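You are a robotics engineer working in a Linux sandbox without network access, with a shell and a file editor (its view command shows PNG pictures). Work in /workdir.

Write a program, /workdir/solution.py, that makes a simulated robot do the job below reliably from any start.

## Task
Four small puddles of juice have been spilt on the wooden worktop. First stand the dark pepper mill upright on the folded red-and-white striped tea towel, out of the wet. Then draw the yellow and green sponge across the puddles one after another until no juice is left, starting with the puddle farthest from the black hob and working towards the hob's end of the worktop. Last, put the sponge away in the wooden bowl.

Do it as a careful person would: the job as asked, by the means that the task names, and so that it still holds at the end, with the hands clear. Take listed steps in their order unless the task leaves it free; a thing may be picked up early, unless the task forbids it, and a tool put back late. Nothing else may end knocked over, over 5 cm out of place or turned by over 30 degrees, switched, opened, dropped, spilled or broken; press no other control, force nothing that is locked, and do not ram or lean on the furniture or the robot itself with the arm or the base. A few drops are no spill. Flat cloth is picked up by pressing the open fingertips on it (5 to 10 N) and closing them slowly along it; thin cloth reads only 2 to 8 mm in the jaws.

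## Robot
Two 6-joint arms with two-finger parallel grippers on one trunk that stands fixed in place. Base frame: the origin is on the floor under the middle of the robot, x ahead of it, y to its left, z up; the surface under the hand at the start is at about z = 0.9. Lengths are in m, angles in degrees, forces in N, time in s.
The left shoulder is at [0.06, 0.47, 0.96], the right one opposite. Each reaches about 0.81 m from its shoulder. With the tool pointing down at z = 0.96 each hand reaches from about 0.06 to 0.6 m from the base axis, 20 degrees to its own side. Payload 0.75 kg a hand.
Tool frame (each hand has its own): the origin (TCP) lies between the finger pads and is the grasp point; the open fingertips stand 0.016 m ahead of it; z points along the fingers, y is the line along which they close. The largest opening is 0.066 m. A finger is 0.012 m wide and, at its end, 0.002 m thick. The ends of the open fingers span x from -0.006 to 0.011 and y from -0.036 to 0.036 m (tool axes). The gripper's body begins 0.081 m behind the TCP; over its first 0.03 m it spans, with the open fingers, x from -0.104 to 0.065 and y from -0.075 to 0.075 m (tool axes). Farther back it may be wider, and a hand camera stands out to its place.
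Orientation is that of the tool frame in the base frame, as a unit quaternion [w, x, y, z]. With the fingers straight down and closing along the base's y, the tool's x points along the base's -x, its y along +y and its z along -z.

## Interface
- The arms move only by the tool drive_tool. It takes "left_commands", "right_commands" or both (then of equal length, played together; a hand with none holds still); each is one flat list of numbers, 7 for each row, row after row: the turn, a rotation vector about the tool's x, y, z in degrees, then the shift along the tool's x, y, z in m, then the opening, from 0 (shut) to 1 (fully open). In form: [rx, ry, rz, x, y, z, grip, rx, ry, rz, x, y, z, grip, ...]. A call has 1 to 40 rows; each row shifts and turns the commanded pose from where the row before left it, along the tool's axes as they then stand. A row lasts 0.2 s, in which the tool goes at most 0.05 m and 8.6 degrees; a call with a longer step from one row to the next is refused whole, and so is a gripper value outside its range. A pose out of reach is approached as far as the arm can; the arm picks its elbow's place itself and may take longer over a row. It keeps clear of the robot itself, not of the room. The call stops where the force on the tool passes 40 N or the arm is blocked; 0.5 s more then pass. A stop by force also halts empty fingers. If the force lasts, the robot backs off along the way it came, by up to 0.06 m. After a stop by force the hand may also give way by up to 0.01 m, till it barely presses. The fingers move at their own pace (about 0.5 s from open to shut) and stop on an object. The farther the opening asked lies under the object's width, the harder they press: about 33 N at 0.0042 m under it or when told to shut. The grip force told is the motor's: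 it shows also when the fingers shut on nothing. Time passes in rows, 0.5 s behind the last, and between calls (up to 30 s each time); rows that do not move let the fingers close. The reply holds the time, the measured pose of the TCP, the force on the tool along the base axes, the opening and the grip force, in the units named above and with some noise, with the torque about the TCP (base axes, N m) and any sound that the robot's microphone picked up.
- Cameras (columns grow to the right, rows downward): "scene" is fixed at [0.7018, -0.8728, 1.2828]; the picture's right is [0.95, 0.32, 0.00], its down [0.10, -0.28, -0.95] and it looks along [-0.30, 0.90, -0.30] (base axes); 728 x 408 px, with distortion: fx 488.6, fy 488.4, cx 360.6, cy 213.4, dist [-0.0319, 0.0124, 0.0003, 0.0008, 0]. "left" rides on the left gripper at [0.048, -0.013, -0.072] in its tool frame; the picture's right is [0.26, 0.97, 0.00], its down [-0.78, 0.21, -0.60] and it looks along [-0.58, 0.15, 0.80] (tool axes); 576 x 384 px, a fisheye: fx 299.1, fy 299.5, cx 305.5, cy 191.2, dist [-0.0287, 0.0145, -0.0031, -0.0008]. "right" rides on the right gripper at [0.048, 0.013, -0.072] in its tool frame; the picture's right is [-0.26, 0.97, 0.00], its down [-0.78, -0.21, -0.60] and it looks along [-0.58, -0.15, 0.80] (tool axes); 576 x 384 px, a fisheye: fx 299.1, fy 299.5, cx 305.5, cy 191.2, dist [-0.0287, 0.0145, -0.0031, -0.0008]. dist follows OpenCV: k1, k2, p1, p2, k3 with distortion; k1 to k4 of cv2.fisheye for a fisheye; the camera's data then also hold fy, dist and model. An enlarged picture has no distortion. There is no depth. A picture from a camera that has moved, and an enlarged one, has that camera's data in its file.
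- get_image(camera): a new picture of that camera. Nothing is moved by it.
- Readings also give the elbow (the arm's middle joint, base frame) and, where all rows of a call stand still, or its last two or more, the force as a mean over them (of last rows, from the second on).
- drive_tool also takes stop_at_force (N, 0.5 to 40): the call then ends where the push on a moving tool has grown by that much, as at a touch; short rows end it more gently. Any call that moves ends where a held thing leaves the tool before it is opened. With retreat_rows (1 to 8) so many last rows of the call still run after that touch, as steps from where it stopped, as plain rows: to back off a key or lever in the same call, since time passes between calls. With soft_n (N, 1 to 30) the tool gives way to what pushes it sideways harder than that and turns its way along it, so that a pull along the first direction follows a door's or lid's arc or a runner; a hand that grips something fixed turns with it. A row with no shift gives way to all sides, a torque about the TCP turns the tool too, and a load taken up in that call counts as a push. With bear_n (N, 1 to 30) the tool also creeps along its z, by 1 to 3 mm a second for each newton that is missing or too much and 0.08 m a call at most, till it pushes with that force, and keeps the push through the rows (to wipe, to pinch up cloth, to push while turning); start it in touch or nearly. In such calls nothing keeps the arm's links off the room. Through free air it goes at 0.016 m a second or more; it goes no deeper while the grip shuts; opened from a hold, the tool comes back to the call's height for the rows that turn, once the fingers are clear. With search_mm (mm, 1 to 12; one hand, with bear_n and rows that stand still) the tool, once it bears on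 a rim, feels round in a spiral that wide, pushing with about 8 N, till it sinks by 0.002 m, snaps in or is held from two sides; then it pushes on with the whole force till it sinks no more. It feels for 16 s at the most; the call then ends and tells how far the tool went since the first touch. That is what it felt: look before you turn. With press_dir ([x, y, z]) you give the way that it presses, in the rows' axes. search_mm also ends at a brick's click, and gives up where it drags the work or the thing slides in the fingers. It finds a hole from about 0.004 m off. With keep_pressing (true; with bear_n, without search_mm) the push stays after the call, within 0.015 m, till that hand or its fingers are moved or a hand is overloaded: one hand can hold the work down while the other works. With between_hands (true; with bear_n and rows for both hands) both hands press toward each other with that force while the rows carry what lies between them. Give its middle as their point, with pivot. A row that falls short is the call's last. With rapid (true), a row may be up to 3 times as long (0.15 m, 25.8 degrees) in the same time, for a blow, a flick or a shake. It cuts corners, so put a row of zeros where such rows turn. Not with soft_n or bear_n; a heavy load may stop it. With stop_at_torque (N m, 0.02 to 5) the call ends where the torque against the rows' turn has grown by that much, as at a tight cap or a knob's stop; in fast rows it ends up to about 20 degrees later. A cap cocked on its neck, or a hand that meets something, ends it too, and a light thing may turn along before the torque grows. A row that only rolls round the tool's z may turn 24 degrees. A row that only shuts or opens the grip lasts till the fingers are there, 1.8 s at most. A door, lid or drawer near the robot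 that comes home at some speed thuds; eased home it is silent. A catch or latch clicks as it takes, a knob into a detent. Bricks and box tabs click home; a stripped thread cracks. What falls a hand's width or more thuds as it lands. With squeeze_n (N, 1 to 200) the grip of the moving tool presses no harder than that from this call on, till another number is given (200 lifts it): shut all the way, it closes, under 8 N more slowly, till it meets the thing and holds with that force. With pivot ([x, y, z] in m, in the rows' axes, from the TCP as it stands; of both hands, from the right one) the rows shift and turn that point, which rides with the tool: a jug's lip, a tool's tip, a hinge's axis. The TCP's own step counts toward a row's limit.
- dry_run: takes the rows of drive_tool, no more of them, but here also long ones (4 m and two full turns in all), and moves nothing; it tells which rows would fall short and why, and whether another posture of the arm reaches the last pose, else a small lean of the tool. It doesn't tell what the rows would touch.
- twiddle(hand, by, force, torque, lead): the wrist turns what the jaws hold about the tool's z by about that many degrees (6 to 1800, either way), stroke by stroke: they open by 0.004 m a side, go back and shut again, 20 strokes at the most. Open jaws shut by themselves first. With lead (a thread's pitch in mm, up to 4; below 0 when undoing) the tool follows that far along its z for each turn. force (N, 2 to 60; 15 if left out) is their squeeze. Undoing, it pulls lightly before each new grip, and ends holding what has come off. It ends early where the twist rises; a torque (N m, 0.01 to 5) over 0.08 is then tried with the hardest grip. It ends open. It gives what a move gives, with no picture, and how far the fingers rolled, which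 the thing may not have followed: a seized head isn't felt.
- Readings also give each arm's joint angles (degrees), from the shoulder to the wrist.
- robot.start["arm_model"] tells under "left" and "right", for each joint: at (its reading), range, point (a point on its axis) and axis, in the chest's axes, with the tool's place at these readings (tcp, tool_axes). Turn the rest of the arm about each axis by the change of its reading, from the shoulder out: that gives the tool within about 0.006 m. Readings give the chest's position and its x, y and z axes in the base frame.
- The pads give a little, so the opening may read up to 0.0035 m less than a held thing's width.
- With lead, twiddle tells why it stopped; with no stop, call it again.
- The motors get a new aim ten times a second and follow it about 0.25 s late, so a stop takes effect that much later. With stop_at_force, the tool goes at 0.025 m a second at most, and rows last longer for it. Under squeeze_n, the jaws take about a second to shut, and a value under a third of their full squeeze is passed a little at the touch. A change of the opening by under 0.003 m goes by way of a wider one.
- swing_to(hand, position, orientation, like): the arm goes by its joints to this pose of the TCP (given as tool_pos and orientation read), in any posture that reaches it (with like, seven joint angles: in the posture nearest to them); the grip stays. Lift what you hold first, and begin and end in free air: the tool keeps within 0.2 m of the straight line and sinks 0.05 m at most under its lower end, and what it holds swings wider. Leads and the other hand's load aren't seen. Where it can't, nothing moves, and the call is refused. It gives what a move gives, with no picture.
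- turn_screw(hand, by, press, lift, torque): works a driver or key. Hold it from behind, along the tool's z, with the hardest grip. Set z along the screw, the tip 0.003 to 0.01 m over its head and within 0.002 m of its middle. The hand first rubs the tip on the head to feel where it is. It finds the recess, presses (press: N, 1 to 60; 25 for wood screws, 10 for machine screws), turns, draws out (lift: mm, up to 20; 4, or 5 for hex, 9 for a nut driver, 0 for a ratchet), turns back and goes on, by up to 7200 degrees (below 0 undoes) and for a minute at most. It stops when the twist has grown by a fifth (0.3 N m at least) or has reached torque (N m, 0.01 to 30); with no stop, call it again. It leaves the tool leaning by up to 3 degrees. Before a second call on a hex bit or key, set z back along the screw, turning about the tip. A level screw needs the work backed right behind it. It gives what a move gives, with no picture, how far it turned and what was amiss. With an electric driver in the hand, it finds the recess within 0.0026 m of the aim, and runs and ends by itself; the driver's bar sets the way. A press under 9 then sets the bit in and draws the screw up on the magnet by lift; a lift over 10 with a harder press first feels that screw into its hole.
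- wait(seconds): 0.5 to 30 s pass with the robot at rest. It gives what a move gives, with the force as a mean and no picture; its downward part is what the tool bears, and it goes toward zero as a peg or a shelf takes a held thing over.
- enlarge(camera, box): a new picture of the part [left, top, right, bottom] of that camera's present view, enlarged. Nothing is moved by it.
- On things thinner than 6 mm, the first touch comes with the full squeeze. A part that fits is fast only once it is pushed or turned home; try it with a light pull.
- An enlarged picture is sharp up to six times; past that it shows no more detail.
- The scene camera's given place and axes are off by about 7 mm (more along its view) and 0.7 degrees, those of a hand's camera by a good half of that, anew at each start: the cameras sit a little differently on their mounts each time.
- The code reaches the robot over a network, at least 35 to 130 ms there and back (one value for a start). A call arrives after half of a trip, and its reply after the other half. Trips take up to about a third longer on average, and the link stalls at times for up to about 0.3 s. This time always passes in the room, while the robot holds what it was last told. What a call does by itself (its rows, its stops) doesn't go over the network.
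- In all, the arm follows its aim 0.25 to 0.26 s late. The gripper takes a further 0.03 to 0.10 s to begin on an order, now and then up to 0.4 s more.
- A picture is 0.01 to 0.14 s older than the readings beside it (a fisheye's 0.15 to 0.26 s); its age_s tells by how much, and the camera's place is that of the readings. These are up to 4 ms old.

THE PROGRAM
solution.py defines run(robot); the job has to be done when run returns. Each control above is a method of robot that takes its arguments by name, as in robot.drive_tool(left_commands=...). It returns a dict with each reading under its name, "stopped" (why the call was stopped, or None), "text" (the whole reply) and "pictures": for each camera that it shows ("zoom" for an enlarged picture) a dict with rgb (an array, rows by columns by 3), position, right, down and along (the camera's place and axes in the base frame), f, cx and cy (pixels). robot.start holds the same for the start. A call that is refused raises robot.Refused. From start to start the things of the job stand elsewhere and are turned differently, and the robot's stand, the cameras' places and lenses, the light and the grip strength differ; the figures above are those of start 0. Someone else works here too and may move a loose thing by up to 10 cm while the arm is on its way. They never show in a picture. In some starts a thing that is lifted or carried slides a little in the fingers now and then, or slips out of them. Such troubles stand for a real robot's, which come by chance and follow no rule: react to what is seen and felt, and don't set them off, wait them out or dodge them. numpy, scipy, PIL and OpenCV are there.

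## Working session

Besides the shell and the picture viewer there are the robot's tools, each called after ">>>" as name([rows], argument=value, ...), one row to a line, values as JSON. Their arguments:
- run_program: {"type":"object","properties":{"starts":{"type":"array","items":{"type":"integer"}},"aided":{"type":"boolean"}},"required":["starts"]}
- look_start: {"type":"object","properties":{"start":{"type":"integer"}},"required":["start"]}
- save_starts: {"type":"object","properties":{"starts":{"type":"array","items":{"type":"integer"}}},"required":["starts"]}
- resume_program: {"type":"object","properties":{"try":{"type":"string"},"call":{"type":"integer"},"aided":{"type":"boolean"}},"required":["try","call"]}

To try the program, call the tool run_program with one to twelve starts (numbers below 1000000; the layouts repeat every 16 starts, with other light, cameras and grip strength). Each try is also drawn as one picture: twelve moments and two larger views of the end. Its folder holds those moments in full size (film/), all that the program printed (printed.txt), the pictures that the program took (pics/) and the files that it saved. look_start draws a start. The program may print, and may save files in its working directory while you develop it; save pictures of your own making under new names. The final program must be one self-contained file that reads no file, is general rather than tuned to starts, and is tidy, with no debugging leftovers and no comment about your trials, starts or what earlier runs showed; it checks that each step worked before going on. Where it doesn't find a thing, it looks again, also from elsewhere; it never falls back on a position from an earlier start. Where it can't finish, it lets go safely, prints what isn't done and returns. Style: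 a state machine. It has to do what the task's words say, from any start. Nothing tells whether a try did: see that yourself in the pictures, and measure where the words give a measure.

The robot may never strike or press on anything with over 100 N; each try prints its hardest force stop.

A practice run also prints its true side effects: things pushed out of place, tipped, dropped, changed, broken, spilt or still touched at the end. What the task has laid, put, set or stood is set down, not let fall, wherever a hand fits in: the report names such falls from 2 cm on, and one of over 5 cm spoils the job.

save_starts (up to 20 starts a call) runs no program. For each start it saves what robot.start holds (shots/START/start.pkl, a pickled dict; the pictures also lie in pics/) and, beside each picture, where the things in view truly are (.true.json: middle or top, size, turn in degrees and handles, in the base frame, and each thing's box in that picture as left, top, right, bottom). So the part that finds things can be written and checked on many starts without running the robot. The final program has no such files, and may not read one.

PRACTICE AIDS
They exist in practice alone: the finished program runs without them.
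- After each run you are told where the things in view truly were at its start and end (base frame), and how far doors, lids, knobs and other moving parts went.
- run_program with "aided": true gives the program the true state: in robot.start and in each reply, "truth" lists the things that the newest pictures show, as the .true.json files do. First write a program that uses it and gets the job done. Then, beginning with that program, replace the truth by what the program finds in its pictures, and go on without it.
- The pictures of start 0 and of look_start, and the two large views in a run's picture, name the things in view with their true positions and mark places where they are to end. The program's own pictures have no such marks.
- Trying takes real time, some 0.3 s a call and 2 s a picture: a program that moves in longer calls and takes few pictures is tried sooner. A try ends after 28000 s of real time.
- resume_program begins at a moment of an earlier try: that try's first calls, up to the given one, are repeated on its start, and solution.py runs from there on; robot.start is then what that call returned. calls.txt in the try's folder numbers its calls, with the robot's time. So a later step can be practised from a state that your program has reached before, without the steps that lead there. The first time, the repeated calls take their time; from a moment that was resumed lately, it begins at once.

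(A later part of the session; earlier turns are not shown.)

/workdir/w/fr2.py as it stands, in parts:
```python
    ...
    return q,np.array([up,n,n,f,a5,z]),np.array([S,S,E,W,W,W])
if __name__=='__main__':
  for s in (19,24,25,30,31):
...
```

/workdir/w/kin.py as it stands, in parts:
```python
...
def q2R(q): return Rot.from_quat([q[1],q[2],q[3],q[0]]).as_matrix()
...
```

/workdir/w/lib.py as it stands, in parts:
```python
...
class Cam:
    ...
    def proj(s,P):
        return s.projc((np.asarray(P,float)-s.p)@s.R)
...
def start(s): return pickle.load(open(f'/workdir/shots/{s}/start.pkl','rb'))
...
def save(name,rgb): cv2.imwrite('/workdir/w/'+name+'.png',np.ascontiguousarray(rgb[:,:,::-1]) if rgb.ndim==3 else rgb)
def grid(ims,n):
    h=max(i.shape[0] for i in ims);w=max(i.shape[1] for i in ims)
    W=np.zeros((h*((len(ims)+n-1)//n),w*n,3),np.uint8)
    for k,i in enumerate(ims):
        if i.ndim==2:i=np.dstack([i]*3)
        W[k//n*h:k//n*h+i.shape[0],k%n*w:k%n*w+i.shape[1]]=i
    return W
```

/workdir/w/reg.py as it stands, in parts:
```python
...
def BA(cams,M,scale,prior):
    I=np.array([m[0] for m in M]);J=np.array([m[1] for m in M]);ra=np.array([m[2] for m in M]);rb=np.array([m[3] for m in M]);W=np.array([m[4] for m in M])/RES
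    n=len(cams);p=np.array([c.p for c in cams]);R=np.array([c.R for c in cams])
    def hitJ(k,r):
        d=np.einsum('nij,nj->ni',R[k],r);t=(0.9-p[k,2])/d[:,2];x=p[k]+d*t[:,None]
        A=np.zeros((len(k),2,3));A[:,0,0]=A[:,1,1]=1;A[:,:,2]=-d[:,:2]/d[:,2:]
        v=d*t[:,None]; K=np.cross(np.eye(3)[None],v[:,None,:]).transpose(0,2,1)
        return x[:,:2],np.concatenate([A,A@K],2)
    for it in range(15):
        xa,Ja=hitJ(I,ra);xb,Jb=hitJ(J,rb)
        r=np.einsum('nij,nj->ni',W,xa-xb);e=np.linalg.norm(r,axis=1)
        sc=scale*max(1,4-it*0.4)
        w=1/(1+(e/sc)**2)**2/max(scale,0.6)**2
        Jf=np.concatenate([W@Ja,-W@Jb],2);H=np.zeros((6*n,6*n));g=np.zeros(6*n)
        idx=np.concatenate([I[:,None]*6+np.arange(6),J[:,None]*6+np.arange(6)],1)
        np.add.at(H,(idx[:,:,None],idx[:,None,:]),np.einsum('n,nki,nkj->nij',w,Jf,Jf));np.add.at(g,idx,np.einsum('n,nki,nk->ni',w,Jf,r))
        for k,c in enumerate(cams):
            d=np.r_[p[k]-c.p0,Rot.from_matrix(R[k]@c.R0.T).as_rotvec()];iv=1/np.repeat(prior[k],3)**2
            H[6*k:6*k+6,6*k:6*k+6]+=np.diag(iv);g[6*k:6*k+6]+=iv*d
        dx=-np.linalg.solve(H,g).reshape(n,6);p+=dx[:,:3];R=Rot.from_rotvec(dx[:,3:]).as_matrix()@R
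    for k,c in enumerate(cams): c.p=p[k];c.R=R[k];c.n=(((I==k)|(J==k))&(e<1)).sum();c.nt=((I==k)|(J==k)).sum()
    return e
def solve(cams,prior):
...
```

View /workdir/w/a.png

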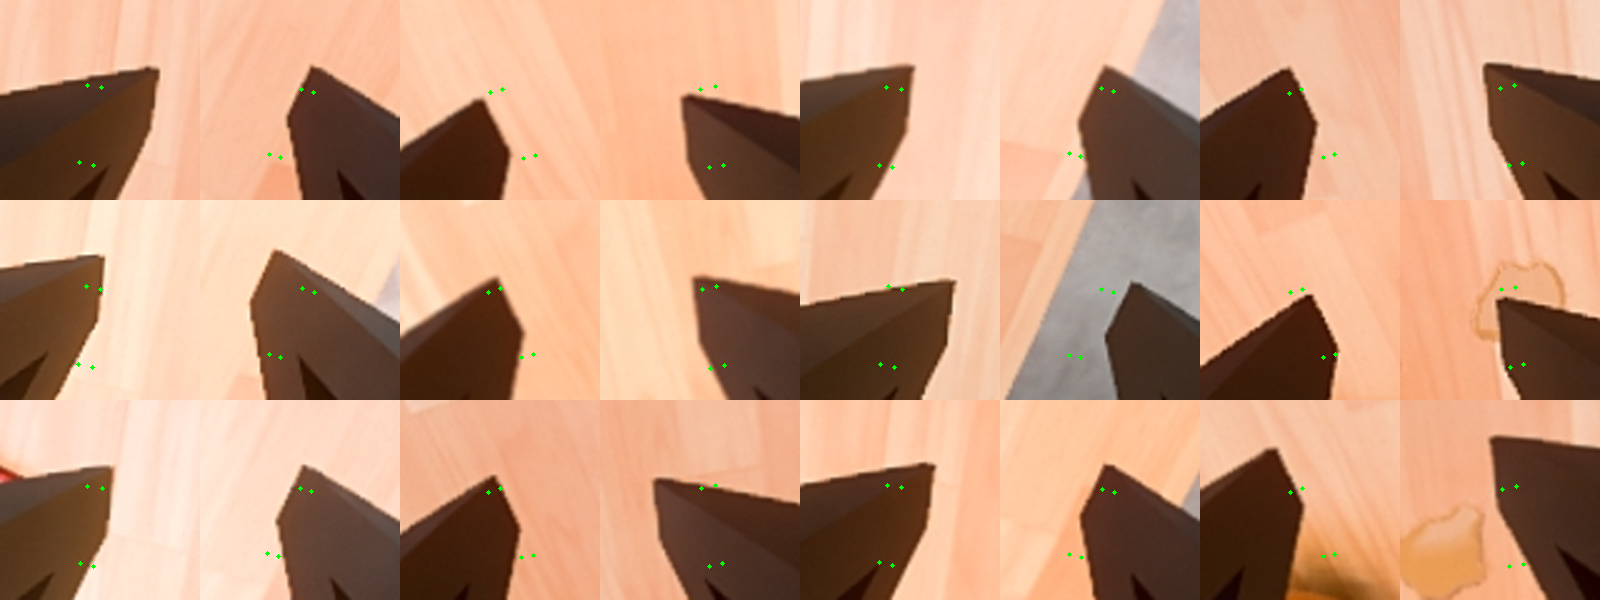

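```bash
cd /workdir; df -h . | tail -1; mkdir -p src; cat > src/10_geometry.py <<'EOF'
# ---------------------------------------------------------------- geometry

def unit(v):
    return v / np.linalg.norm(v, axis=-1, keepdims=True)


def level(angle):
    """The level unit vector with that heading (degrees)."""
    return np.array([np.cos(np.radians(angle)), np.sin(np.radians(angle)), 0.0])


def heading_of(v):
    return float(np.degrees(np.arctan2(v[1], v[0])))


def wrapped(angle, period=360.0):
    return (angle + period / 2) % period - period / 2


def span(a, b):
    """The level distance between two points."""
    return float(np.hypot(a[0] - b[0], a[1] - b[1]))


def at_height(point, z):
    return np.array([point[0], point[1], z], float)


def turn(vector):
    return Rotation.from_rotvec(vector).as_matrix()


def turn_of(matrix):
    return Rotation.from_matrix(matrix).as_rotvec()


class Pose(NamedTuple):
    p: np.ndarray
    R: np.ndarray

    @staticmethod
    def aimed(point, heading, tilt):
        """A tool pose: jaws level, fingers leaning by tilt from straight down toward heading."""
        axes = Rotation.from_euler("ZY", [heading, 180 - tilt], degrees=True).as_matrix()
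        return Pose(np.array(point, float), axes)

    def __matmul__(self, other):
        return Pose(self.p + self.R @ other.p, self.R @ other.R)

    def inverse(self):
        return Pose(-self.R.T @ self.p, self.R.T)

    def place(self, points):
        return np.asarray(points, float) @ self.R.T + self.p

    def local(self, points):
        return (points - self.p) @ self.R

    def shifted(self, shift):
        return Pose(self.p + shift, self.R)

    def toward(self, other, share):
        return Pose(self.p + share * (other.p - self.p),
                    self.R @ turn(share * turn_of(self.R.T @ other.R)))

    def apart(self, other):
        """Distance (m) and angle (degrees) to another pose."""
        angle = np.degrees(np.linalg.norm(turn_of(self.R.T @ other.R)))
        return float(np.linalg.norm(other.p - self.p)), float(angle)


class Chain:
    """An arm with a turning base, shoulder, elbow and a three-joint wrist."""

    def __init__(self, model, chest):
        points = np.array(model["point"], float)
        self.shoulder = points[1] + chest
        self.upper = np.linalg.norm(points[3] - points[1])
        self.fore = np.linalg.norm(points[5] - points[3])
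        self.hand = np.linalg.norm(model["tcp"] - points[5])

    def wrist(self, pose):
        return pose.p - self.hand * pose.R[:, 2]

    def stretch(self, pose):
        return float(np.linalg.norm(self.wrist(pose) - self.shoulder))

    def posture(self, pose):
        """Angles (rad), axes and pivots of the six joints that give this tool pose."""
        wrist = self.wrist(pose)
        line = wrist - self.shoulder
        a, b = self.upper, self.fore
        c = np.clip(np.linalg.norm(line), 0.02, a + b - 1e-6)
        yaw = np.arctan2(line[1], line[0])
        out = level(np.degrees(yaw))
        across = np.cross(UP, out)
        rise = np.arctan2(line[2], line @ out) + np.arccos((a * a + c * c - b * b) / (2 * a * c))
        elbow = self.shoulder + a * (np.cos(rise) * out + np.sin(rise) * UP)
        forearm, fingers = unit(wrist - elbow), pose.R[:, 2]
        hinge = unit(np.cross(forearm, fingers))

        def about(axis, u, v):
            return np.arctan2(np.cross(u, v) @ axis, u @ v)

        angles = np.array([yaw, np.pi / 2 - rise, np.arccos((c * c - a * a - b * b) / (2 * a * b)),
                           about(forearm, across, hinge), about(hinge, forearm, fingers),
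                           about(fingers, hinge, pose.R[:, 1])])
        axes = np.array([UP, across, across, forearm, hinge, fingers])
        return angles, axes, np.array([self.shoulder, self.shoulder, elbow, wrist, wrist, wrist])

    def bent(self, pose, change, posture=None):
        """The tool pose after the joints have turned by change (rad)."""
        _, axes, pivots = posture or self.posture(pose)
        p, R = pose
        for step, pivot in zip(turn(axes * change[:, None])[::-1], pivots[::-1]):
            p, R = pivot + step @ (p - pivot), step @ R
        return Pose(p, R)


EOF
cat > src/20_view.py <<'EOF'
# ---------------------------------------------------------------- pictures

class View:
    """A picture with its lens and the camera's pose, as given and as corrected."""

    def __init__(self, picture):
        self.rgb = np.ascontiguousarray(picture["rgb"])
        u, _, v = np.linalg.svd(np.array([picture[k] for k in ("right", "down", "along")], float).T)
        self.given = self.pose = Pose(np.array(picture["position"], float), u @ v)
        self.focal = np.array([picture["f"], picture.get("fy", picture["f"])])
        self.centre = np.array([picture["cx"], picture["cy"]])
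        self.fisheye = picture.get("model") == "fisheye"
        self.dist = np.array(picture.get("dist", [0.0] * 5), float)
        self.blind = np.zeros(self.rgb.shape[:2], bool)
        smooth = cv2.GaussianBlur(self.rgb.astype(np.float32), (0, 0), 0.8) + 1.0
        self.red, self.green, self.blue = cv2.split(smooth)

    def lens(self, points):
        """Pixels of points given in the camera's frame; far outside for those it cannot see."""
        x, y, z = np.moveaxis(points, -1, 0)
        k = self.dist
        if self.fisheye:
            radius = np.hypot(x, y) + 1e-9
            angle = np.arctan2(radius, z)
            t = angle * angle
            scale = angle * (1 + t * (k[0] + t * (k[1] + t * (k[2] + t * k[3])))) / radius
            x, y, seen = x * scale, y * scale, angle < 1.3
        else:
            depth = np.maximum(z, 1e-3)
            x, y = x / depth, y / depth
            seen = (z > 1e-3) & (x * x + y * y < 2)
            t = np.minimum(x * x + y * y, 2)
            scale = 1 + t * (k[0] + t * (k[1] + t * k[4]))
            x, y = (x * scale + 2 * k[2] * x * y + k[3] * (t + 2 * x * x),
                    y * scale + 2 * k[3] * x * y + k[2] * (t + 2 * y * y))
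        return np.where(seen[..., None], np.stack([x, y], -1) * self.focal + self.centre, -1e3)

    def pixels(self, points):
        return self.lens(self.pose.local(points))

    def sample(self, image, points, outside=0.0):
        """Values of an image of this picture's size at the pixels of points (rows x columns x 3)."""
        where = self.pixels(points).astype(np.float32)
        parts = [cv2.remap(image.astype(np.float32), where[i:i + 30000], None, cv2.INTER_LINEAR,
                           borderMode=cv2.BORDER_CONSTANT, borderValue=outside)
                 for i in range(0, len(where), 30000)]
        return np.concatenate(parts)

    def sees(self, points):
        return self.sample(~self.blind, points) > 0.99

    def wood(self):
        r, g, b = self.red, self.green, self.blue
        return (r > 130) & (g > 0.5 * r) & (g < 0.95 * r) & (b < g - 4) & (b > 0.25 * r) & ~self.blind


def blur(image, sigma):
    return cv2.GaussianBlur(image.astype(np.float32), (0, 0), sigma)


def disc(radius):
    return cv2.getStructuringElement(cv2.MORPH_ELLIPSE, (2 * radius + 1, 2 * radius + 1))


def grown(mask, radius):
    return cv2.dilate(mask.astype(np.uint8), disc(radius)) > 0


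def shrunk(mask, radius):
    return cv2.erode(mask.astype(np.uint8), disc(radius)) > 0


def blobs(mask, least):
    """The connected parts of a mask with at least so many pixels, the largest first."""
    count, labels, stats, _ = cv2.connectedComponentsWithStats(mask.astype(np.uint8))
    order = sorted(range(1, count), key=lambda i: -stats[i, cv2.CC_STAT_AREA])
    return [labels == i for i in order if stats[i, cv2.CC_STAT_AREA] >= least]


def plane(centre, reach, step, z):
    """A square grid of points on a level plane."""
    half_x, half_y = np.broadcast_to(reach, 2)
    x, y = np.meshgrid(centre[0] + np.arange(-half_x, half_x + step / 2, step),
                       centre[1] + np.arange(-half_y, half_y + step / 2, step), indexing="ij")
    return np.stack([x, y, np.full_like(x, z)], -1)


EOF
cat > src/30_worktop.py <<'EOF'
# ---------------------------------------------------------------- the worktop's grain as a map

class Worktop:
    """A top-down mosaic of the wood grain. A picture that is laid on it gives its camera's true pose."""

    STEP = 0.0015
    PATCH = 16

    def __init__(self):
        self.points = plane(WORK_CENTRE, WORK_REACH, self.STEP, TOP)
        self.total = np.zeros(self.points.shape[:2], np.float32)
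        self.count = np.zeros_like(self.total)

    def grain(self, view):
        """The picture's grain as seen from above, evened out in contrast, and where it holds."""
        distance = np.linalg.norm(self.points - view.pose.p, axis=-1)
        sharp = distance ** 2 / max(view.pose.p[2] - TOP, 1e-3) / view.focal[0] < 0.006
        layers = np.dstack([np.log(view.green + view.blue), shrunk(view.wood(), 3)])
        shade, wood = cv2.split(view.sample(layers, self.points))
        valid = ((wood > 0.99) & sharp).astype(np.float32)

        def mean(image, sigma):
            return blur(image * valid, sigma) / (blur(valid, sigma) + 1e-6)

        detail = (mean(shade, 0.8) - mean(shade, 5)) * valid
        return np.tanh(detail / (1.5 * np.sqrt(mean(detail ** 2, 8)) + 0.0045)), valid

    def matches(self, first, second, search):
        """Places of patches of the first grain, their places in the second, and each match's weight."""
        (a, valid_a), (b, valid_b) = first, second
        half, side = self.PATCH, 2 * self.PATCH + 1
        shared = cv2.blur(valid_a * valid_b, (side, side))
        energy = cv2.boxFilter(b * b, -1, (side, side), normalize=False)
        edge, found = half + search, []
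        for i, j in np.argwhere(shared[edge:-edge:half, edge:-edge:half] > 0.7) * half + edge:
            patch = a[i - half:i + half + 1, j - half:j + half + 1]
            own = (patch * patch).sum() + 1e-6
            score = cv2.matchTemplate(b[i - edge:i + edge + 1, j - edge:j + edge + 1], patch, cv2.TM_CCORR)
            near = energy[i - search:i + search + 1, j - search:j + search + 1]
            score /= np.sqrt(own * np.maximum(0.3 * own, near))
            u, v = np.unravel_index(score.argmax(), score.shape)
            if score[u, v] < 0.55 or min(u, v) == 0 or max(u, v) == 2 * search:
                continue
            q = score[u - 1:u + 2, v - 1:v + 2]
            skew = (q[0, 2] + q[2, 0] - q[0, 0] - q[2, 2]) / 4
            curve = np.array([[2 * q[1, 1] - q[0, 1] - q[2, 1], skew], [skew, 2 * q[1, 1] - q[1, 0] - q[1, 2]]])
            if np.linalg.eigvalsh(curve)[0] < 0.003:
                continue
            fine = np.linalg.solve(curve, [(q[2, 1] - q[0, 1]) / 2, (q[1, 2] - q[1, 0]) / 2])
            if np.abs(fine).max() < 1.5:
                shift = np.append(fine + [u - search, v - search], 0) * self.STEP
                weight = np.linalg.cholesky(curve / (1.05 - q[1, 1])).T / self.STEP
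                found.append((self.points[i, j], self.points[i, j] + shift, weight))
        return found

    @staticmethod
    def adjust(poses, priors, pairs, slack):
        """Move the cameras till matched rays meet on the worktop. Returns the poses and each one's support.

        priors holds (pose, spread in m, spread in rad) for each camera, and pairs holds
        (camera, other camera, ray, other ray, weight) with the rays in the cameras' frames.
        """
        count = len(poses)
        if not pairs:
            return poses, np.zeros(count, int)
        one, two, ray_one, ray_two, weight = (np.array(column) for column in zip(*pairs))
        p, R = np.array([pose.p for pose in poses]), np.array([pose.R for pose in poses])
        prior_p, prior_R = (np.array([prior[0][k] for prior in priors]) for k in (0, 1))
        firmness = np.repeat([prior[1:] for prior in priors], 3).astype(float) ** -2
        slots = np.hstack([one[:, None] * 6 + np.arange(6), two[:, None] * 6 + np.arange(6)])

        def landing(index, rays):
            ray = np.einsum("nij,nj->ni", R[index], rays)
            ray *= ((TOP - p[index, 2]) / ray[:, 2])[:, None]
            slide = np.eye(3)[:2] - (ray[:, :2] / ray[:, 2:])[:, :, None] * UP
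            swing = np.cross(np.eye(3), ray[:, None]).transpose(0, 2, 1)
            return (p[index] + ray)[:, :2], np.concatenate([slide, slide @ swing], 2)

        for widening in np.maximum(1, np.linspace(4, -1.5, 15)):
            (a, slope_a), (b, slope_b) = landing(one, ray_one), landing(two, ray_two)
            miss = np.einsum("nij,nj->ni", weight, a - b)
            size = np.linalg.norm(miss, axis=1)
            trust = (1 + (size / (slack * widening)) ** 2) ** -2 / slack ** 2
            slope = weight @ np.concatenate([slope_a, -slope_b], 2)
            normal = np.diag(firmness)
            pull = firmness * np.hstack([p - prior_p, turn_of(R @ prior_R.transpose(0, 2, 1))]).ravel()
            np.add.at(normal, (slots[:, :, None], slots[:, None]), np.einsum("n,nki,nkj->nij", trust, slope, slope))
            np.add.at(pull, slots, np.einsum("n,nki,nk->ni", trust, slope, miss))
            step = -np.linalg.solve(normal, pull).reshape(count, 6)
            p, R = p + step[:, :3], turn(step[:, 3:]) @ R
        good = size < 0.6
        support = np.bincount(np.r_[one[good], two[good]], minlength=count)
        return [Pose(*pose) for pose in zip(p, R)], support

    def join(self, views):
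        """Make the poses of overlapping views agree with one another. Returns each view's support."""
        priors = [(view.given, 0.008, 0.06 if view.fisheye else 0.012) for view in views]
        for search, slack in ((30, 3.0), (14, 1.2), (5, 0.5)):
            grains = [self.grain(view) for view in views]
            pairs = [(i, j, views[i].pose.local(a), views[j].pose.local(b), weight)
                     for i, j in combinations(range(len(views)), 2)
                     for a, b, weight in self.matches(grains[i], grains[j], search)]
            poses, support = self.adjust([view.pose for view in views], priors, pairs, slack)
            for view, pose in zip(views, poses):
                view.pose = pose
        return support

    def add(self, view):
        grain, valid = self.grain(view)
        self.total += grain
        self.count += valid

    def locate(self, view):
        """Correct a view's roughly known pose against the mosaic. Returns whether that worked."""
        mosaic = self.total / np.maximum(self.count, 1), (self.count > 0).astype(np.float32)
        above, guess = Pose(UP * (TOP + 1), np.eye(3)), view.pose
        priors = [(guess, 0.003, 0.012), (above, 1e-7, 1e-7)]
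        for search, slack in ((10, 1.0), (4, 0.4)):
            pairs = [(0, 1, view.pose.local(a), above.local(b), weight)
                     for a, b, weight in self.matches(self.grain(view), mosaic, search)]
            (view.pose, _), support = self.adjust([view.pose, above], priors, pairs, slack)
        found = support[0] >= max(12, 0.6 * len(pairs))
        if not found:
            view.pose = guess
        return found


EOF
cat > src/00_head.py <<'EOF'
"""Stand the pepper mill on the tea towel, wipe up the juice and put the sponge in the bowl."""
from itertools import combinations
from typing import NamedTuple

import cv2
import numpy as np
from scipy.optimize import least_squares
from scipy.spatial.transform import Rotation

UP = np.array([0.0, 0.0, 1.0])
TOP = 0.9                                       # height of the worktop
WORK_CENTRE, WORK_REACH = (0.5, 0.0), (0.35, 0.66)  # the part of it that the arms can get at

EOF
cd w; cat > tips2.py <<'EOF'
from lib import *
from kin import q2R
res={}
for s in range(16):
    d=start(s)
    for h in ('left','right'):
        c=Cam(d['pictures'][h]);p=np.array(d[h+'_tool_pos']);R=q2R(d[h+'_orientation'])
        g=cv2.resize(cv2.GaussianBlur(c.rgb.max(2).astype(np.float32),(0,0),0.6),None,fx=4,fy=4)
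        for sg in (-1,1):
            uv=c.proj(np.array([0.006,sg*0.034,0.016])@R.T+p);u,v=uv.round().astype(int)
            w=g[(v-30)*4:(v+30)*4,(u-35)*4:(u+35)*4];lo,hi=np.percentile(w,[8,85])
            m=w<(lo+hi)/2;ys,xs=np.nonzero(m);k=(-sg*xs*0.6-ys).argmax()
            t=np.array([u-35+(xs[k]+.5)/4-.5,v-30+(ys[k]+.5)/4-.5]);r=c.ray(t)@R;o=(c.p-p)@R
            if hi>200: res.setdefault((h,sg),[]).append(o+r*(0.016-o[2])/r[2])
for k,v in res.items(): print(k,len(v),(np.mean(v,0)*1000).round(1),(np.std(v,0)*1000).round(1))
EOF
python3 tips2.py
```

```text
/dev/vda        252G  1.6G   80G   2% /
('left', -1) 16 [  8.8 -32.6  16. ] [2.9 3.4 0. ]
('left', 1) 16 [ 9.6 32.4 16. ] [3.1 3.5 0. ]
('right', -1) 16 [  8.2 -33.   16. ] [2.6 3.5 0. ]
('right', 1) 16 [ 9.1 32.7 16. ] [3.5 2.9 0. ]
```

```bash
cd /workdir; cat > src/40_arm.py <<'EOF'
# ---------------------------------------------------------------- arms

class Arm:
    """One arm, driven in true poses: its reading errors are calibrated and its friction is led."""

    TIPS = np.array([[0.0095, -0.0328, 0.016], [0.0095, 0.0328, 0.016]])  # corners the camera sees
    ERROR_SPREAD = np.array([0.02, 0.006, 0.006, 0.06, 0.02, 0.015] + [0.005] * 3 + [0.007] * 3)

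    def __init__(self, robot, name):
        self.robot, self.name = robot, name
        self.side = 1 if name == "left" else -1
        self.chain = Chain(robot.start["arm_model"][name], np.array(robot.start["chest position"]))
        self.note(robot.start)
        self.given_mount = self.reading.inverse() @ View(robot.start["pictures"][name]).given
        self.errors = np.zeros(12)      # joint offsets, then shift and turn of the camera on its mount
        self.drift = np.zeros(3)        # what the last picture showed beyond them
        self.samples = []               # (pose read, its posture, the camera's true pose)
        self.tip_rays = self.fingers = self.rim = None
        self.grip, self.load = 1.0, 0.0
        self.restart()

    def note(self, reply):
        w, x, y, z = reply[self.name + "_orientation"]
        self.reading = Pose(np.array(reply[self.name + "_tool_pos"]), Rotation.from_quat([x, y, z, w]).as_matrix())
        self.gap = reply[self.name + "_finger_gap"]
        self.joints = reply[self.name + "_joint angles"]

    def restart(self):
        self.command = self.aim = self.reading
        self.lag = np.zeros(6)

    def anchor(self):
        """Make the commanded pose a known one, since the rows of drive_tool only add to it."""
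        x, y, z, w = Rotation.from_matrix(self.reading.R).as_quat().tolist()
        self.restart()
        self.note(self.robot.swing_to(hand=self.name, position=self.reading.p.tolist(),
                                      orientation=[w, x, y, z], like=self.joints))

    # -- calibration

    def mount(self, errors):
        return Pose(self.given_mount.p + errors[6:9], turn(errors[9:]) @ self.given_mount.R)

    def true(self, reading):
        return self.chain.bent(reading, self.errors[:6]).shifted(self.drift)

    def as_read(self, pose):
        return self.chain.bent(pose.shifted(-self.drift), -self.errors[:6])

    @property
    def pose(self):
        return self.true(self.reading)

    def learn_fingers(self, views):
        """Find the open fingers, which stay dark in all pictures, and the corners of their tips."""
        light = blur(np.max([view.rgb.max(2) for view in views], 0), 0.6)
        self.fingers = grown(light < 0.55 * np.percentile(light, 90), 3)
        self.rim = grown(light < 12, 6) & ~np.logical_or.reduce(blobs(self.fingers, 15000)[:2] or [False])
        fine, rays = cv2.resize(light, None, fx=4, fy=4), []
        for tip in self.TIPS:
            u, v = views[0].lens(self.given_mount.local(tip)).astype(int)
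            window = fine[4 * (v - 40):4 * (v + 45), 4 * (u - 45):4 * (u + 45)]
            rows, columns = np.nonzero(blobs(window < np.percentile(window, [4, 90]).mean(), 1)[0])
            best = np.argmax(-0.6 * np.sign(tip[1]) * columns - rows)
            rays.append([u - 45.375 + columns[best] / 4, v - 40.375 + rows[best] / 4])
        self.tip_rays = views[0].lens, np.array(rays)

    def add_sample(self, view):
        reading = view.given @ self.given_mount.inverse()
        self.samples.append((reading, self.chain.posture(reading), view))

    def misfit(self, errors, placed=lambda pose: pose):
        """How badly these errors explain the cameras' true poses and the fingertips' pixels."""
        mount = self.mount(errors)
        lens, tips = self.tip_rays
        parts = [errors / self.ERROR_SPREAD, (lens(mount.local(self.TIPS)) - tips).ravel() / 1.2]
        for reading, posture, view in self.samples:
            model, seen = self.chain.bent(reading, errors[:6], posture) @ mount, placed(view.pose)
            parts += [(seen.p - model.p) / 0.001, turn_of(seen.R @ model.R.T) / 0.003]
        return np.concatenate(parts)

    def snap(self):
        """A picture from this hand, posed by the calibration."""
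        view = View(self.robot.get_image(camera=self.name)["pictures"][self.name])
        view.pose = self.true(view.given @ self.given_mount.inverse()) @ self.mount(self.errors)
        if self.fingers is not None:
            view.blind = self.fingers
        return view

    def look(self, worktop):
        """A picture from this hand, posed by the wood grain where it can be; that renews the calibration."""
        view = self.snap()
        if worktop.locate(view):
            self.add_sample(view)
            self.errors = least_squares(self.misfit, self.errors, loss="soft_l1", max_nfev=4).x
            model = self.chain.bent(self.samples[-1][0], self.errors[:6]) @ self.mount(self.errors)
            self.drift = view.pose.p - model.p
        return view

    # -- motion

    def trailing(self, posture, pose, direction, share=1.0):
        """How far the joints rest from their commands (rad) after turning in these directions."""
        _, axes, pivots = posture
        out = np.cross(axes[1], UP)
        elbow, wrist, tool = (np.array([pivots[2], pivots[3], pose.p]) - pivots[0]) @ out
        weight = 0.5 * elbow + 0.5 * wrist + (0.3 + 2.0 * self.load) * tool
        sag = np.array([0, 0.35 + 2.0 * weight, 0.54 + self.load, 0, self.load, 0])
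        friction = np.array([0.2, 0.35 + 1.8 * weight, 0.6, 0.4, 0.35, 0.35])
        return np.radians(sag - direction * friction * share)

    def send(self, commands, **options):
        """Drive through commanded poses. Returns whether nothing stopped the arm."""
        rows, last = [], self.command
        for command in commands:
            distance, angle = last.apart(command)
            count = int(max(distance / 0.048, angle / 8.2)) + 1
            for part in [last.toward(command, (i + 1) / count) for i in range(count)]:
                step = last.inverse() @ part
                rows.append([*np.degrees(turn_of(step.R)).tolist(), *step.p.tolist(), float(self.grip)])
                last = part
        self.command = last
        for first in range(0, len(rows), 40):
            flat = [number for row in rows[first:first + 40] for number in row]
            reply = self.robot.drive_tool(**{self.name + "_commands": flat}, **options)
            self.note(reply)
            if reply["stopped"] or "out of reach" in reply["text"]:
                self.anchor()
                return False
        return True

    def follow(self, path, pause=0, **options):
        """Drive through true poses, one a row, leading each joint by what it will trail."""
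        angles, commands = self.chain.posture(self.aim)[0], []
        for pose in path:
            self.aim = self.as_read(pose)
            posture = self.chain.posture(self.aim)
            step, angles = posture[0] - angles, posture[0]
            moving = np.clip(np.abs(step) / np.radians(0.12), 0, 1)
            self.lag += moving * (self.trailing(posture, self.aim, np.sign(step)) - self.lag)
            commands.append(self.chain.bent(self.aim, -self.lag, posture))
        return self.send(commands + commands[-1:] * pause, **options)

    def move(self, *poses, speed=0.12, pause=0, **options):
        """Go through these poses in straight lines, easing into and out of each."""
        path, last = [], self.true(self.aim)
        for pose in poses:
            distance, angle = last.apart(pose)
            count = int(max(distance, angle * 0.004) / (speed * ROW_TIME)) + 2
            shares = np.arange(1, count + 1) / count
            path += [last.toward(pose, s - 0.09 * np.sin(2 * np.pi * s)) for s in shares]
            last = pose
        return self.follow(path, pause, **options)

    def settle(self, pose, within=(0.003, 0.001, 0.003), rounds=6):
        """In free air, correct the hand till it is this near the pose (along, across, up)."""
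        frame = np.array([np.cross(pose.R[:, 1], UP), pose.R[:, 1], UP])
        for _ in range(rounds):
            if np.all(np.abs(frame @ (self.pose.p - pose.p)) <= within):
                return True
            self.aim = self.as_read(pose)
            posture, now = self.chain.posture(self.aim), self.chain.posture(self.reading)[0]
            short, self.lag = posture[0] - now, now - self.chain.posture(self.command)[0]
            edge = self.trailing(posture, self.aim, np.sign(short), 0.8)
            stuck = (np.abs(short) > np.radians(0.05)) & (short * (self.lag - edge) > 0)
            self.lag[stuck] = edge[stuck]
            self.send([self.chain.bent(self.aim, -self.lag, posture)] * 2)
        return bool(np.all(np.abs(frame @ (self.pose.p - pose.p)) <= within))

    def set_grip(self, opening, **options):
        self.grip = opening / OPENING
        self.send([self.command] * 4, **options)


def calibrate(arms, worktop, views, others):
    """Fit both arms' errors to overlapping pictures, and lay those down as the worktop's map."""
    for arm in arms:
        arm.learn_fingers(views[arm])
        for view in views[arm]:
            view.blind = arm.fingers
    everything = [view for arm in arms for view in views[arm]] + others
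    joined = [view for view, support in zip(everything, worktop.join(everything)) if support >= 30]
    for arm in arms:
        arm.samples = []
        for view in views[arm]:
            if view in joined:
                arm.add_sample(view)
    if min(len(arm.samples) for arm in arms) < 3:
        return False

    def placing(x):
        """The joined pictures may still lie shifted, turned and scaled on the worktop as a whole."""
        middle, R = at_height(WORK_CENTRE, TOP), turn(x[2] * UP)
        return lambda pose: Pose(middle + [x[0], x[1], 0] + (1 + x[3]) * R @ (pose.p - middle), R @ pose.R)

    def misfit(x):
        return np.concatenate([arm.misfit(errors, placing(x)) for arm, errors in zip(arms, x[4:].reshape(-1, 12))])

    fit = least_squares(misfit, np.zeros(4 + 12 * len(arms)), loss="soft_l1", x_scale=0.01).x
    for arm, errors in zip(arms, fit[4:].reshape(-1, 12)):
        arm.errors = errors
    for view in joined:
        view.pose = placing(fit)(view.pose)
        worktop.add(view)
    return True


EOF
cat >> src/00_head.py <<'EOF'
ROW_TIME, OPENING = 0.2, 0.066

EOF
cat > w/dev_tail.py <<'EOF'

# ---- development harness
import pickle as _pickle, time as _time, traceback as _tb
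_LOG = []
_NOTES = []
def dbg(*a):
    _NOTES.append(f"[{sum(1 for _ in _LOG)}] " + " ".join(str(np.round(x, 4)) if isinstance(x, (np.ndarray, float)) else str(x) for x in a))
def _pack(r):
    r = dict(r)
    r["pictures"] = {k: dict(v, rgb=cv2.imencode(".png", v["rgb"])[1]) for k, v in r.get("pictures", {}).items()}
    return r
class _Spy:
    def __init__(self, robot):
        self._r = robot; self.start = robot.start; self.Refused = robot.Refused; self.truth = None
    def __getattr__(self, name):
        def call(**k):
            r = getattr(self._r, name)(**k)
            _LOG.append((name, k, _pack(r)))
            if r.get("truth"): self.truth = {t["name"]: t for t in r["truth"]}
            if r.get("stopped"): dbg("STOPPED", r["stopped"])
            return r
        return call
_run = run
def run(robot):
    t = _time.process_time()
    try:
        _run(_Spy(robot))
    except Exception:
        dbg(_tb.format_exc()); print("CRASH", _tb.format_exc()[-400:])
    dbg("cpu", _time.process_time() - t)
    _pickle.dump(dict(start=_pack(robot.start), log=_LOG), open("log.pkl", "wb"))
    open("notes.txt", "w").write("\n".join(_NOTES) + "\n")
EOF
cat > w/build.sh <<'EOF'
#!/bin/bash
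# build.sh JOBFILE : development build;  build.sh final : the clean program
cd /workdir
if [ "$1" = final ]; then cat src/[0-9]*.py | grep -v '^ *dbg(' > solution.py
elif [ -z "$1" ]; then cat src/[0-9]*.py w/dev_tail.py > solution.py
else cat src/[0-5]*.py "$1" w/dev_tail.py > solution.py; fi
python3 -m py_compile solution.py
EOF
chmod +x w/build.sh
cat > w/job_survey.py <<'EOF'
SURVEY = [((0.40, 0.42, 1.15), 5, 10), ((0.43, 0.22, 1.13), -15, 15), ((0.42, 0.05, 1.07), -25, 27), ((0.35, -0.03, 1.08), -70, 35)]
def run(robot):
    arms = [Arm(robot, "left"), Arm(robot, "right")]
    top = Worktop()
    park = {a: Pose.aimed((0.26, a.side * 0.52, 1.17), 0, 10) for a in arms}
    for a in arms:
        a.anchor(); a.move(park[a], speed=0.2)
    scene = View(robot.get_image(camera="scene")["pictures"]["scene"])
    views = {}
    for a in arms:
        views[a] = []
        for (x, y, z), h, t in SURVEY:
            P = Pose.aimed((x, a.side * y, z), a.side * h, t)
            a.move(P, pause=2); views[a].append(a.snap()); dbg(a.name, a.chain.stretch(P), (a.pose.p - P.p) * 1000)
        a.move(park[a], speed=0.2)
    t = _time.process_time()
    dbg(calibrate(arms, top, views, [scene]), _time.process_time() - t)
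    for a in arms: dbg(a.name, np.degrees(a.errors[:6]), a.errors[6:9] * 1000, np.degrees(a.errors[9:]), np.abs(a.misfit(a.errors)[12:]).max())
    T = {t["name"]: np.array(t["centre"]) for t in robot.start["truth"]}
    def look(a, P):
        a.move(P); e = a.pose.p - P.p; n = len(_LOG); ok = a.settle(P); n = len(_LOG) - n; before = a.pose; k = len(a.samples)
        a.look(top); dbg(a.name, "move err", (e * 1000).round(1), "settled", ok, n, "located", len(a.samples) > k, "jump", ((a.pose.p - before.p) * 1000).round(1), (a.drift * 1000).round(1))
    L, R = arms
    m = T["pepper mill"]; h = heading_of(m - L.chain.shoulder)
    look(L, Pose.aimed(at_height(m - 0.13 * level(h), 1.12), h, 25))
    look(L, Pose.aimed(at_height(m - 0.13 * level(h), 1.04), h, 45))
    look(L, Pose.aimed(at_height(m - 0.07 * level(h), 0.99), h, 55))
    look(L, Pose.aimed(at_height(m - 0.13 * level(h), 1.1), h, 45))
    L.move(park[L], speed=0.2)
    s = T["sponge"]; h = heading_of(s - R.chain.shoulder); D = span(s, R.chain.shoulder)
    look(R, Pose.aimed(at_height(s - max(0.1, D - 0.62) * level(h), 1.06), h, 40))
    look(R, Pose.aimed(at_height(s - max(0.05, D - 0.69) * level(h), 0.98), h, 50))
    b = T["wooden bowl"]; h = heading_of(b - R.chain.shoulder)
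    R.move(Pose.aimed(at_height(R.pose.p - 0.05 * level(h), 1.07), h, 40))
    look(R, Pose.aimed(at_height(b - 0.1 * level(h), 1.09), h, 20))
EOF
w/build.sh w/job_survey.py
```

```text
(no output)
```

>>> run_program(starts=[0,1,6], aided=true)

```text
start 0: the program ran to its end; ended at 94 s after 49 calls; force stops 0; side effects: none; picture: runs/007_start0/film.png
truly, at the start (base frame, m): pepper mill middle [0.632, 0.222, 0.937], turned -40.0 degrees; folded tea towel middle [0.445, 0.328, 0.908], turned -1.0 degrees; sponge middle [0.632, -0.012, 0.916]; wooden bowl middle [0.581, -0.324, 0.931], turned -74.0 degrees
truly, at the end (base frame, m): pepper mill middle [0.632, 0.222, 0.937], turned -40.0 degrees; folded tea towel middle [0.445, 0.328, 0.908], turned -1.0 degrees; sponge middle [0.632, -0.012, 0.916]; wooden bowl middle [0.581, -0.324, 0.931], turned -74.0 degrees; kitchen scale tare button middle [0.584, -0.575, 0.919], slid to -0.0 (shut 0.0, open 0.002); kitchen scale middle [0.67, -0.52, 0.909], turned -90.0 degrees; ramekin middle [0.62, -0.71, 0.923], turned -90.0 degrees; sprig of rosemary middle [0.865, -0.437, 0.909], turned 2.0 degrees
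truly, parts that move: head of the pepper mill turns from 0 (shut) to 360 (open) degrees: 0 at the start, 0 to 0 on the way, 0 at the end; kitchen scale tare button slides from 0 (shut) to 2 (open) mm: -0 at the start, -0 to -0 on the way, -0 at the end

start 1: the program ran to its end; ended at 82 s after 43 calls; force stops 0; side effects: none; picture: runs/007_start1/film.png
truly, at the start (base frame, m): pepper mill middle [0.632, 0.172, 0.937], turned -40.0 degrees; folded tea towel middle [0.466, 0.298, 0.908], turned -144.0 degrees; sponge middle [0.607, -0.064, 0.916]; wooden bowl middle [0.625, -0.279, 0.931], turned 102.0 degrees
truly, at the end (base frame, m): pepper mill middle [0.632, 0.172, 0.937], turned -40.0 degrees; folded tea towel middle [0.466, 0.298, 0.908], turned -144.0 degrees; sponge middle [0.607, -0.064, 0.916]; wooden bowl middle [0.625, -0.279, 0.931], turned 102.0 degrees; kitchen scale middle [0.67, -0.57, 0.909], turned -90.0 degrees; kitchen scale tare button middle [0.584, -0.625, 0.919], slid to -0.0 (shut 0.0, open 0.002); front white chopping board middle [0.893, -0.325, 0.904], turned -90.0 degrees; sprig of rosemary middle [0.865, -0.487, 0.909], turned 2.0 degrees
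truly, parts that move: kitchen scale tare button slides from 0 (shut) to 2 (open) mm: -0 at the start, -0 to -0 on the way, -0 at the end; head of the pepper mill turns from 0 (shut) to 360 (open) degrees: 0 at the start, 0 to 0 on the way, 0 at the end

start 6: the program ran to its end; ended at 89 s after 46 calls; force stops 0; side effects: none; picture: runs/007_start6/film.png
truly, at the start (base frame, m): pepper mill middle [0.632, 0.172, 0.937], turned -40.0 degrees; folded tea towel middle [0.355, 0.323, 0.908], turned -15.0 degrees; sponge middle [0.64, 0.052, 0.916]; wooden bowl middle [0.618, -0.358, 0.931], turned -89.0 degrees
truly, at the end (base frame, m): pepper mill middle [0.632, 0.172, 0.937], turned -40.0 degrees; folded tea towel middle [0.355, 0.323, 0.908], turned -15.0 degrees; sponge middle [0.64, 0.052, 0.916]; wooden bowl middle [0.618, -0.358, 0.931], turned -89.0 degrees; kitchen scale middle [0.67, -0.57, 0.909], turned -90.0 degrees; kitchen scale tare button middle [0.584, -0.625, 0.919], slid to -0.0 (shut 0.0, open 0.002); sprig of rosemary middle [0.865, -0.488, 0.909], turned 2.0 degrees; front white chopping board middle [0.893, -0.325, 0.904], turned -90.0 degrees; ramekin middle [0.62, -0.76, 0.923], turned -90.0 degrees
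truly, parts that move: head of the pepper mill turns from 0 (shut) to 360 (open) degrees: 0 at the start, 0 to 0 on the way, 0 at the end; kitchen scale tare button slides from 0 (shut) to 2 (open) mm: -0 at the start, -0 to -0 on the way, -0 at the end
```

```bash
cd /workdir; cat runs/007_start*/notes.txt
```

```text
[7] left 0.4957 [1.3 0.1 2.7]
[9] left 0.5387 [ 2.4 -0.7  1.1]
[11] left 0.553 [ 0.4 -0.5  0.2]
[13] left 0.5452 [ 0.4 -2.4  1.1]
[16] right 0.4957 [ 1.  -0.5  2.8]
[18] right 0.5387 [0.7 0.4 2.5]
[20] right 0.553 [0.5 1.  0.4]
[22] right 0.5452 [-0.3  1.7  1.5]
[23] True 12.0593
[23] left [ 1.0673  0.0997 -0.0809 -3.4128  0.4683  0.3119] [ 3.2667 -4.6869 -7.4037] [ 0.1263 -0.1429 -0.0425] 1.5246
[23] right [ 0.6914  0.0654  0.041  -1.1643  0.1968 -0.2934] [2.5197 2.3804 3.9922] [ 0.0443 -0.0755  0.019 ] 1.7387
[25] left move err [1.4 0.2 1.4] settled True 0 located True jump [-0.5 -0.7  0.7] [-0.4 -0.5  0.6]
[27] left move err [ 0.1 -0.1  1.4] settled True 0 located True jump [ 0.  -0.   0.8] [-0.2 -0.4  1.1]
[29] left move err [ 0.6 -0.1  1.4] settled True 0 located True jump [-0.8 -0.1  0.2] [-0.7 -0.4  1. ]
[31] left move err [0.  0.9 1.7] settled True 0 located True jump [ 0.7 -0.1 -0.8] [ 0.  -0.4  0.2]
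[38] right move err [-0.6  1.9  0.6] settled True 4 located True jump [-0.9 -1.8  0.7] [-1.1 -1.4  0.6]
[46] right move err [-0.5  0.9 -0.3] settled False 6 located True jump [ 1.3 -2.1  0.6] [-0.3 -2.8  1. ]
[49] right move err [-0.3  0.4 -0. ] settled True 0 located True jump [-0.1  4.   0.1] [-0.4  1.   0.8]
[49] cpu 16.471
[7] left 0.4955 [0.8 1.3 1.7]
[9] left 0.5386 [ 3.7 -0.5  2.6]
[11] left 0.5529 [ 0.5 -0.1  1.5]
[13] left 0.5452 [-0.4 -1.1  1.3]
[16] right 0.4956 [ 0.9 -1.6  2.6]
[18] right 0.5386 [ 0.9 -0.4  1.8]
[20] right 0.5529 [0.  0.8 0.2]
[22] right 0.5452 [0.1 2.9 1.4]
[23] True 12.2085
[23] left [ 0.9837 -0.2114  0.2357 -0.776   0.465   1.1008] [ 0.1684 -0.1256  0.1329] [-0.0514 -0.0422  0.0135] 1.2505
[23] right [-1.0508 -0.4719  0.1407  5.3269 -1.8451 -0.2329] [-0.8007  0.2277  1.0904] [-0.2727  0.0884 -0.0138] 2.2693
[25] left move err [ 0.5  0.6 -0.6] settled True 0 located True jump [-1.9  1.5  0.3] [-1.7  1.2  0.2]
[27] left move err [ 0.2 -0.1 -0.1] settled True 0 located True jump [ 1.5 -2.4  2.2] [-0.  -0.8  2.1]
[29] left move err [ 0.7 -0.   1. ] settled True 0 located True jump [-2.8  0.2  0.2] [-2.3 -0.4  2. ]
[34] left move err [1.9 2.3 0.3] settled True 3 located True jump [ 2.1  0.1 -2.2] [-0.1 -0.2 -0.2]
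[38] right move err [-1.2  2.3  1.1] settled True 1 located True jump [-1.2 -0.6 -0.8] [-1.1 -0.4 -0.4]
[40] right move err [ 0.4 -0.7 -1.4] settled True 0 located True jump [-0.9 -0.6  3.1] [-1.5 -0.7  2.3]
[43] right move err [1.2 0.6 1.3] settled True 0 located True jump [ 1.5  3.4 -3.6] [-0.   2.4 -1.1]
[43] cpu 16.7551
[7] left 0.4957 [1.5 2.  2.4]
[9] left 0.5387 [ 2.7 -0.8  1.8]
[11] left 0.5531 [ 1.2 -0.5  1.4]
[13] left 0.5453 [-0.1 -3.   2.2]
[16] right 0.4957 [ 1.6 -0.3  2.2]
[18] right 0.5386 [0.7 0.4 2.3]
[20] right 0.5529 [0.9 0.7 0.2]
[22] right 0.5452 [-0.5  1.3  0.5]
[23] True 13.7381
[23] left [ 0.2854 -0.1515  0.0743 -2.9346 -2.4456 -3.3868] [-0.0829  3.6937 -1.3149] [ 0.2088 -0.6536 -0.3462] 1.6955
[23] right [-1.1878 -0.4197  0.3099  1.7825  0.5354 -1.173 ] [-2.0723 -1.2141  1.4065] [ 0.1584 -0.0942 -0.0056] 1.4233
[25] left move err [-0.2 -0.4  1.5] settled True 0 located True jump [-1.5  0.5 -0.1] [-1.2  0.3 -0.1]
[27] left move err [-0.7 -0.8 -0.4] settled True 0 located True jump [ 0.6 -1.5  3.9] [-0.4 -0.8  3.5]
[29] left move err [ 0.7 -0.3  2.2] settled True 0 located True jump [-2.7  0.3 -1.5] [-2.6 -0.2  1.8]
[32] left move err [0.7 1.1 2.3] settled True 1 located True jump [ 2.5 -0.3 -0.9] [-0.1 -0.5  0.6]
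[36] right move err [-0.8  2.3 -0.4] settled True 1 located True jump [-1.4 -1.4  0. ] [-1.4 -1.1  0.1]
[40] right move err [ 1.9 -1.1 -0.4] settled True 2 located True jump [-0.5 -0.7  0.4] [-1.9 -1.5  0.5]
[46] right move err [-0.5  1.   3.4] settled True 3 located True jump [ 1.2  1.6 -1. ] [-0.4  0.1 -0.4]
[46] cpu 18.5063
```

```bash
cd /workdir/w; cat > replay.py <<'EOF'
import pickle,cv2,sys,types,numpy as np
def unpack(r):
    r=dict(r);r['pictures']={k:dict(v,rgb=cv2.imdecode(v['rgb'],1)) for k,v in r.get('pictures',{}).items()};return r
class Done(BaseException): pass
class Replay:
    class Refused(Exception): pass
    def __init__(s,run):
        D=pickle.load(open(f'/workdir/runs/{run}/log.pkl','rb'));s.start=unpack(D['start']);s.log=D['log'];s.i=0;s.truth=None
    def __getattr__(s,name):
        def call(**k):
            if s.i>=len(s.log) or s.log[s.i][0]!=name: raise Done(f'{s.i} {name}')
            s.i+=1;return unpack(s.log[s.i-1][2])
        return call
def module(path):
    m=types.ModuleType('sol');sys.modules['sol']=m;exec(compile(open(path).read(),path,'exec'),m.__dict__);return m
def current():
    import glob
    m=types.ModuleType('cur');sys.modules['cur']=m
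    for f in sorted(glob.glob('/workdir/src/[0-9]*.py')): exec(compile(open(f).read(),f,'exec'),m.__dict__)
    m.dbg=lambda *a:None
    return m
def views(run):
    """all views of a run, posed as the run posed them (cached)"""
    import os
    f=f'/workdir/runs/{run}/views.pkl'
    if not os.path.exists(f):
        m=module(f'/workdir/runs/{run}/solution.py');V=[];init=m.View.__init__;r=Replay(run)
        def spy(s,p): init(s,p);V.append((s,p,r.i))
        m.View.__init__=spy
        try: m._run(r)
        except Done as e: print('diverged',e)
        except Exception as e: print('exc',repr(e))
        pickle.dump([(dict(p,rgb=cv2.imencode('.png',p['rgb'])[1]),tuple(v.pose),np.packbits(v.blind),i,r.log[i-1][1].get('camera'),r.log[i-1][2].get('truth')) for v,p,i in V if i>0],open(f,'wb'))
    return pickle.load(open(f,'rb'))
def load(m,run):
    out=[]
    for p,pose,blind,i,cam,truth in views(run):
        v=m.View(dict(p,rgb=cv2.imdecode(p['rgb'],1)));v.pose=m.Pose(*pose);v.blind=np.unpackbits(blind)[:v.blind.size].reshape(v.blind.shape)>0;v.call=i;v.cam=cam;v.truth={t['name']:t for t in truth or []};out.append(v)
    return out
if __name__=='__main__':
    for r in sys.argv[1:]: views(r)
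EOF
export OMP_NUM_THREADS=1; python3 replay.py 007_start0 007_start6 & python3 replay.py 007_start1; wait
python3 -c "
from lib import *
import replay
m=replay.current();V=replay.load(m,'007_start6')
ims=[]
for v in V[1:]:
    im=v.rgb.copy();cs,_=cv2.findContours(v.blind.astype(np.uint8),cv2.RETR_LIST,1);cv2.drawContours(im,cs,-1,(0,255,255),1);ims.append(cv2.resize(im,None,fx=.7,fy=.7,interpolation=cv2.INTER_AREA))
save('a',grid(ims,4))"
```

```text
(no output)
```

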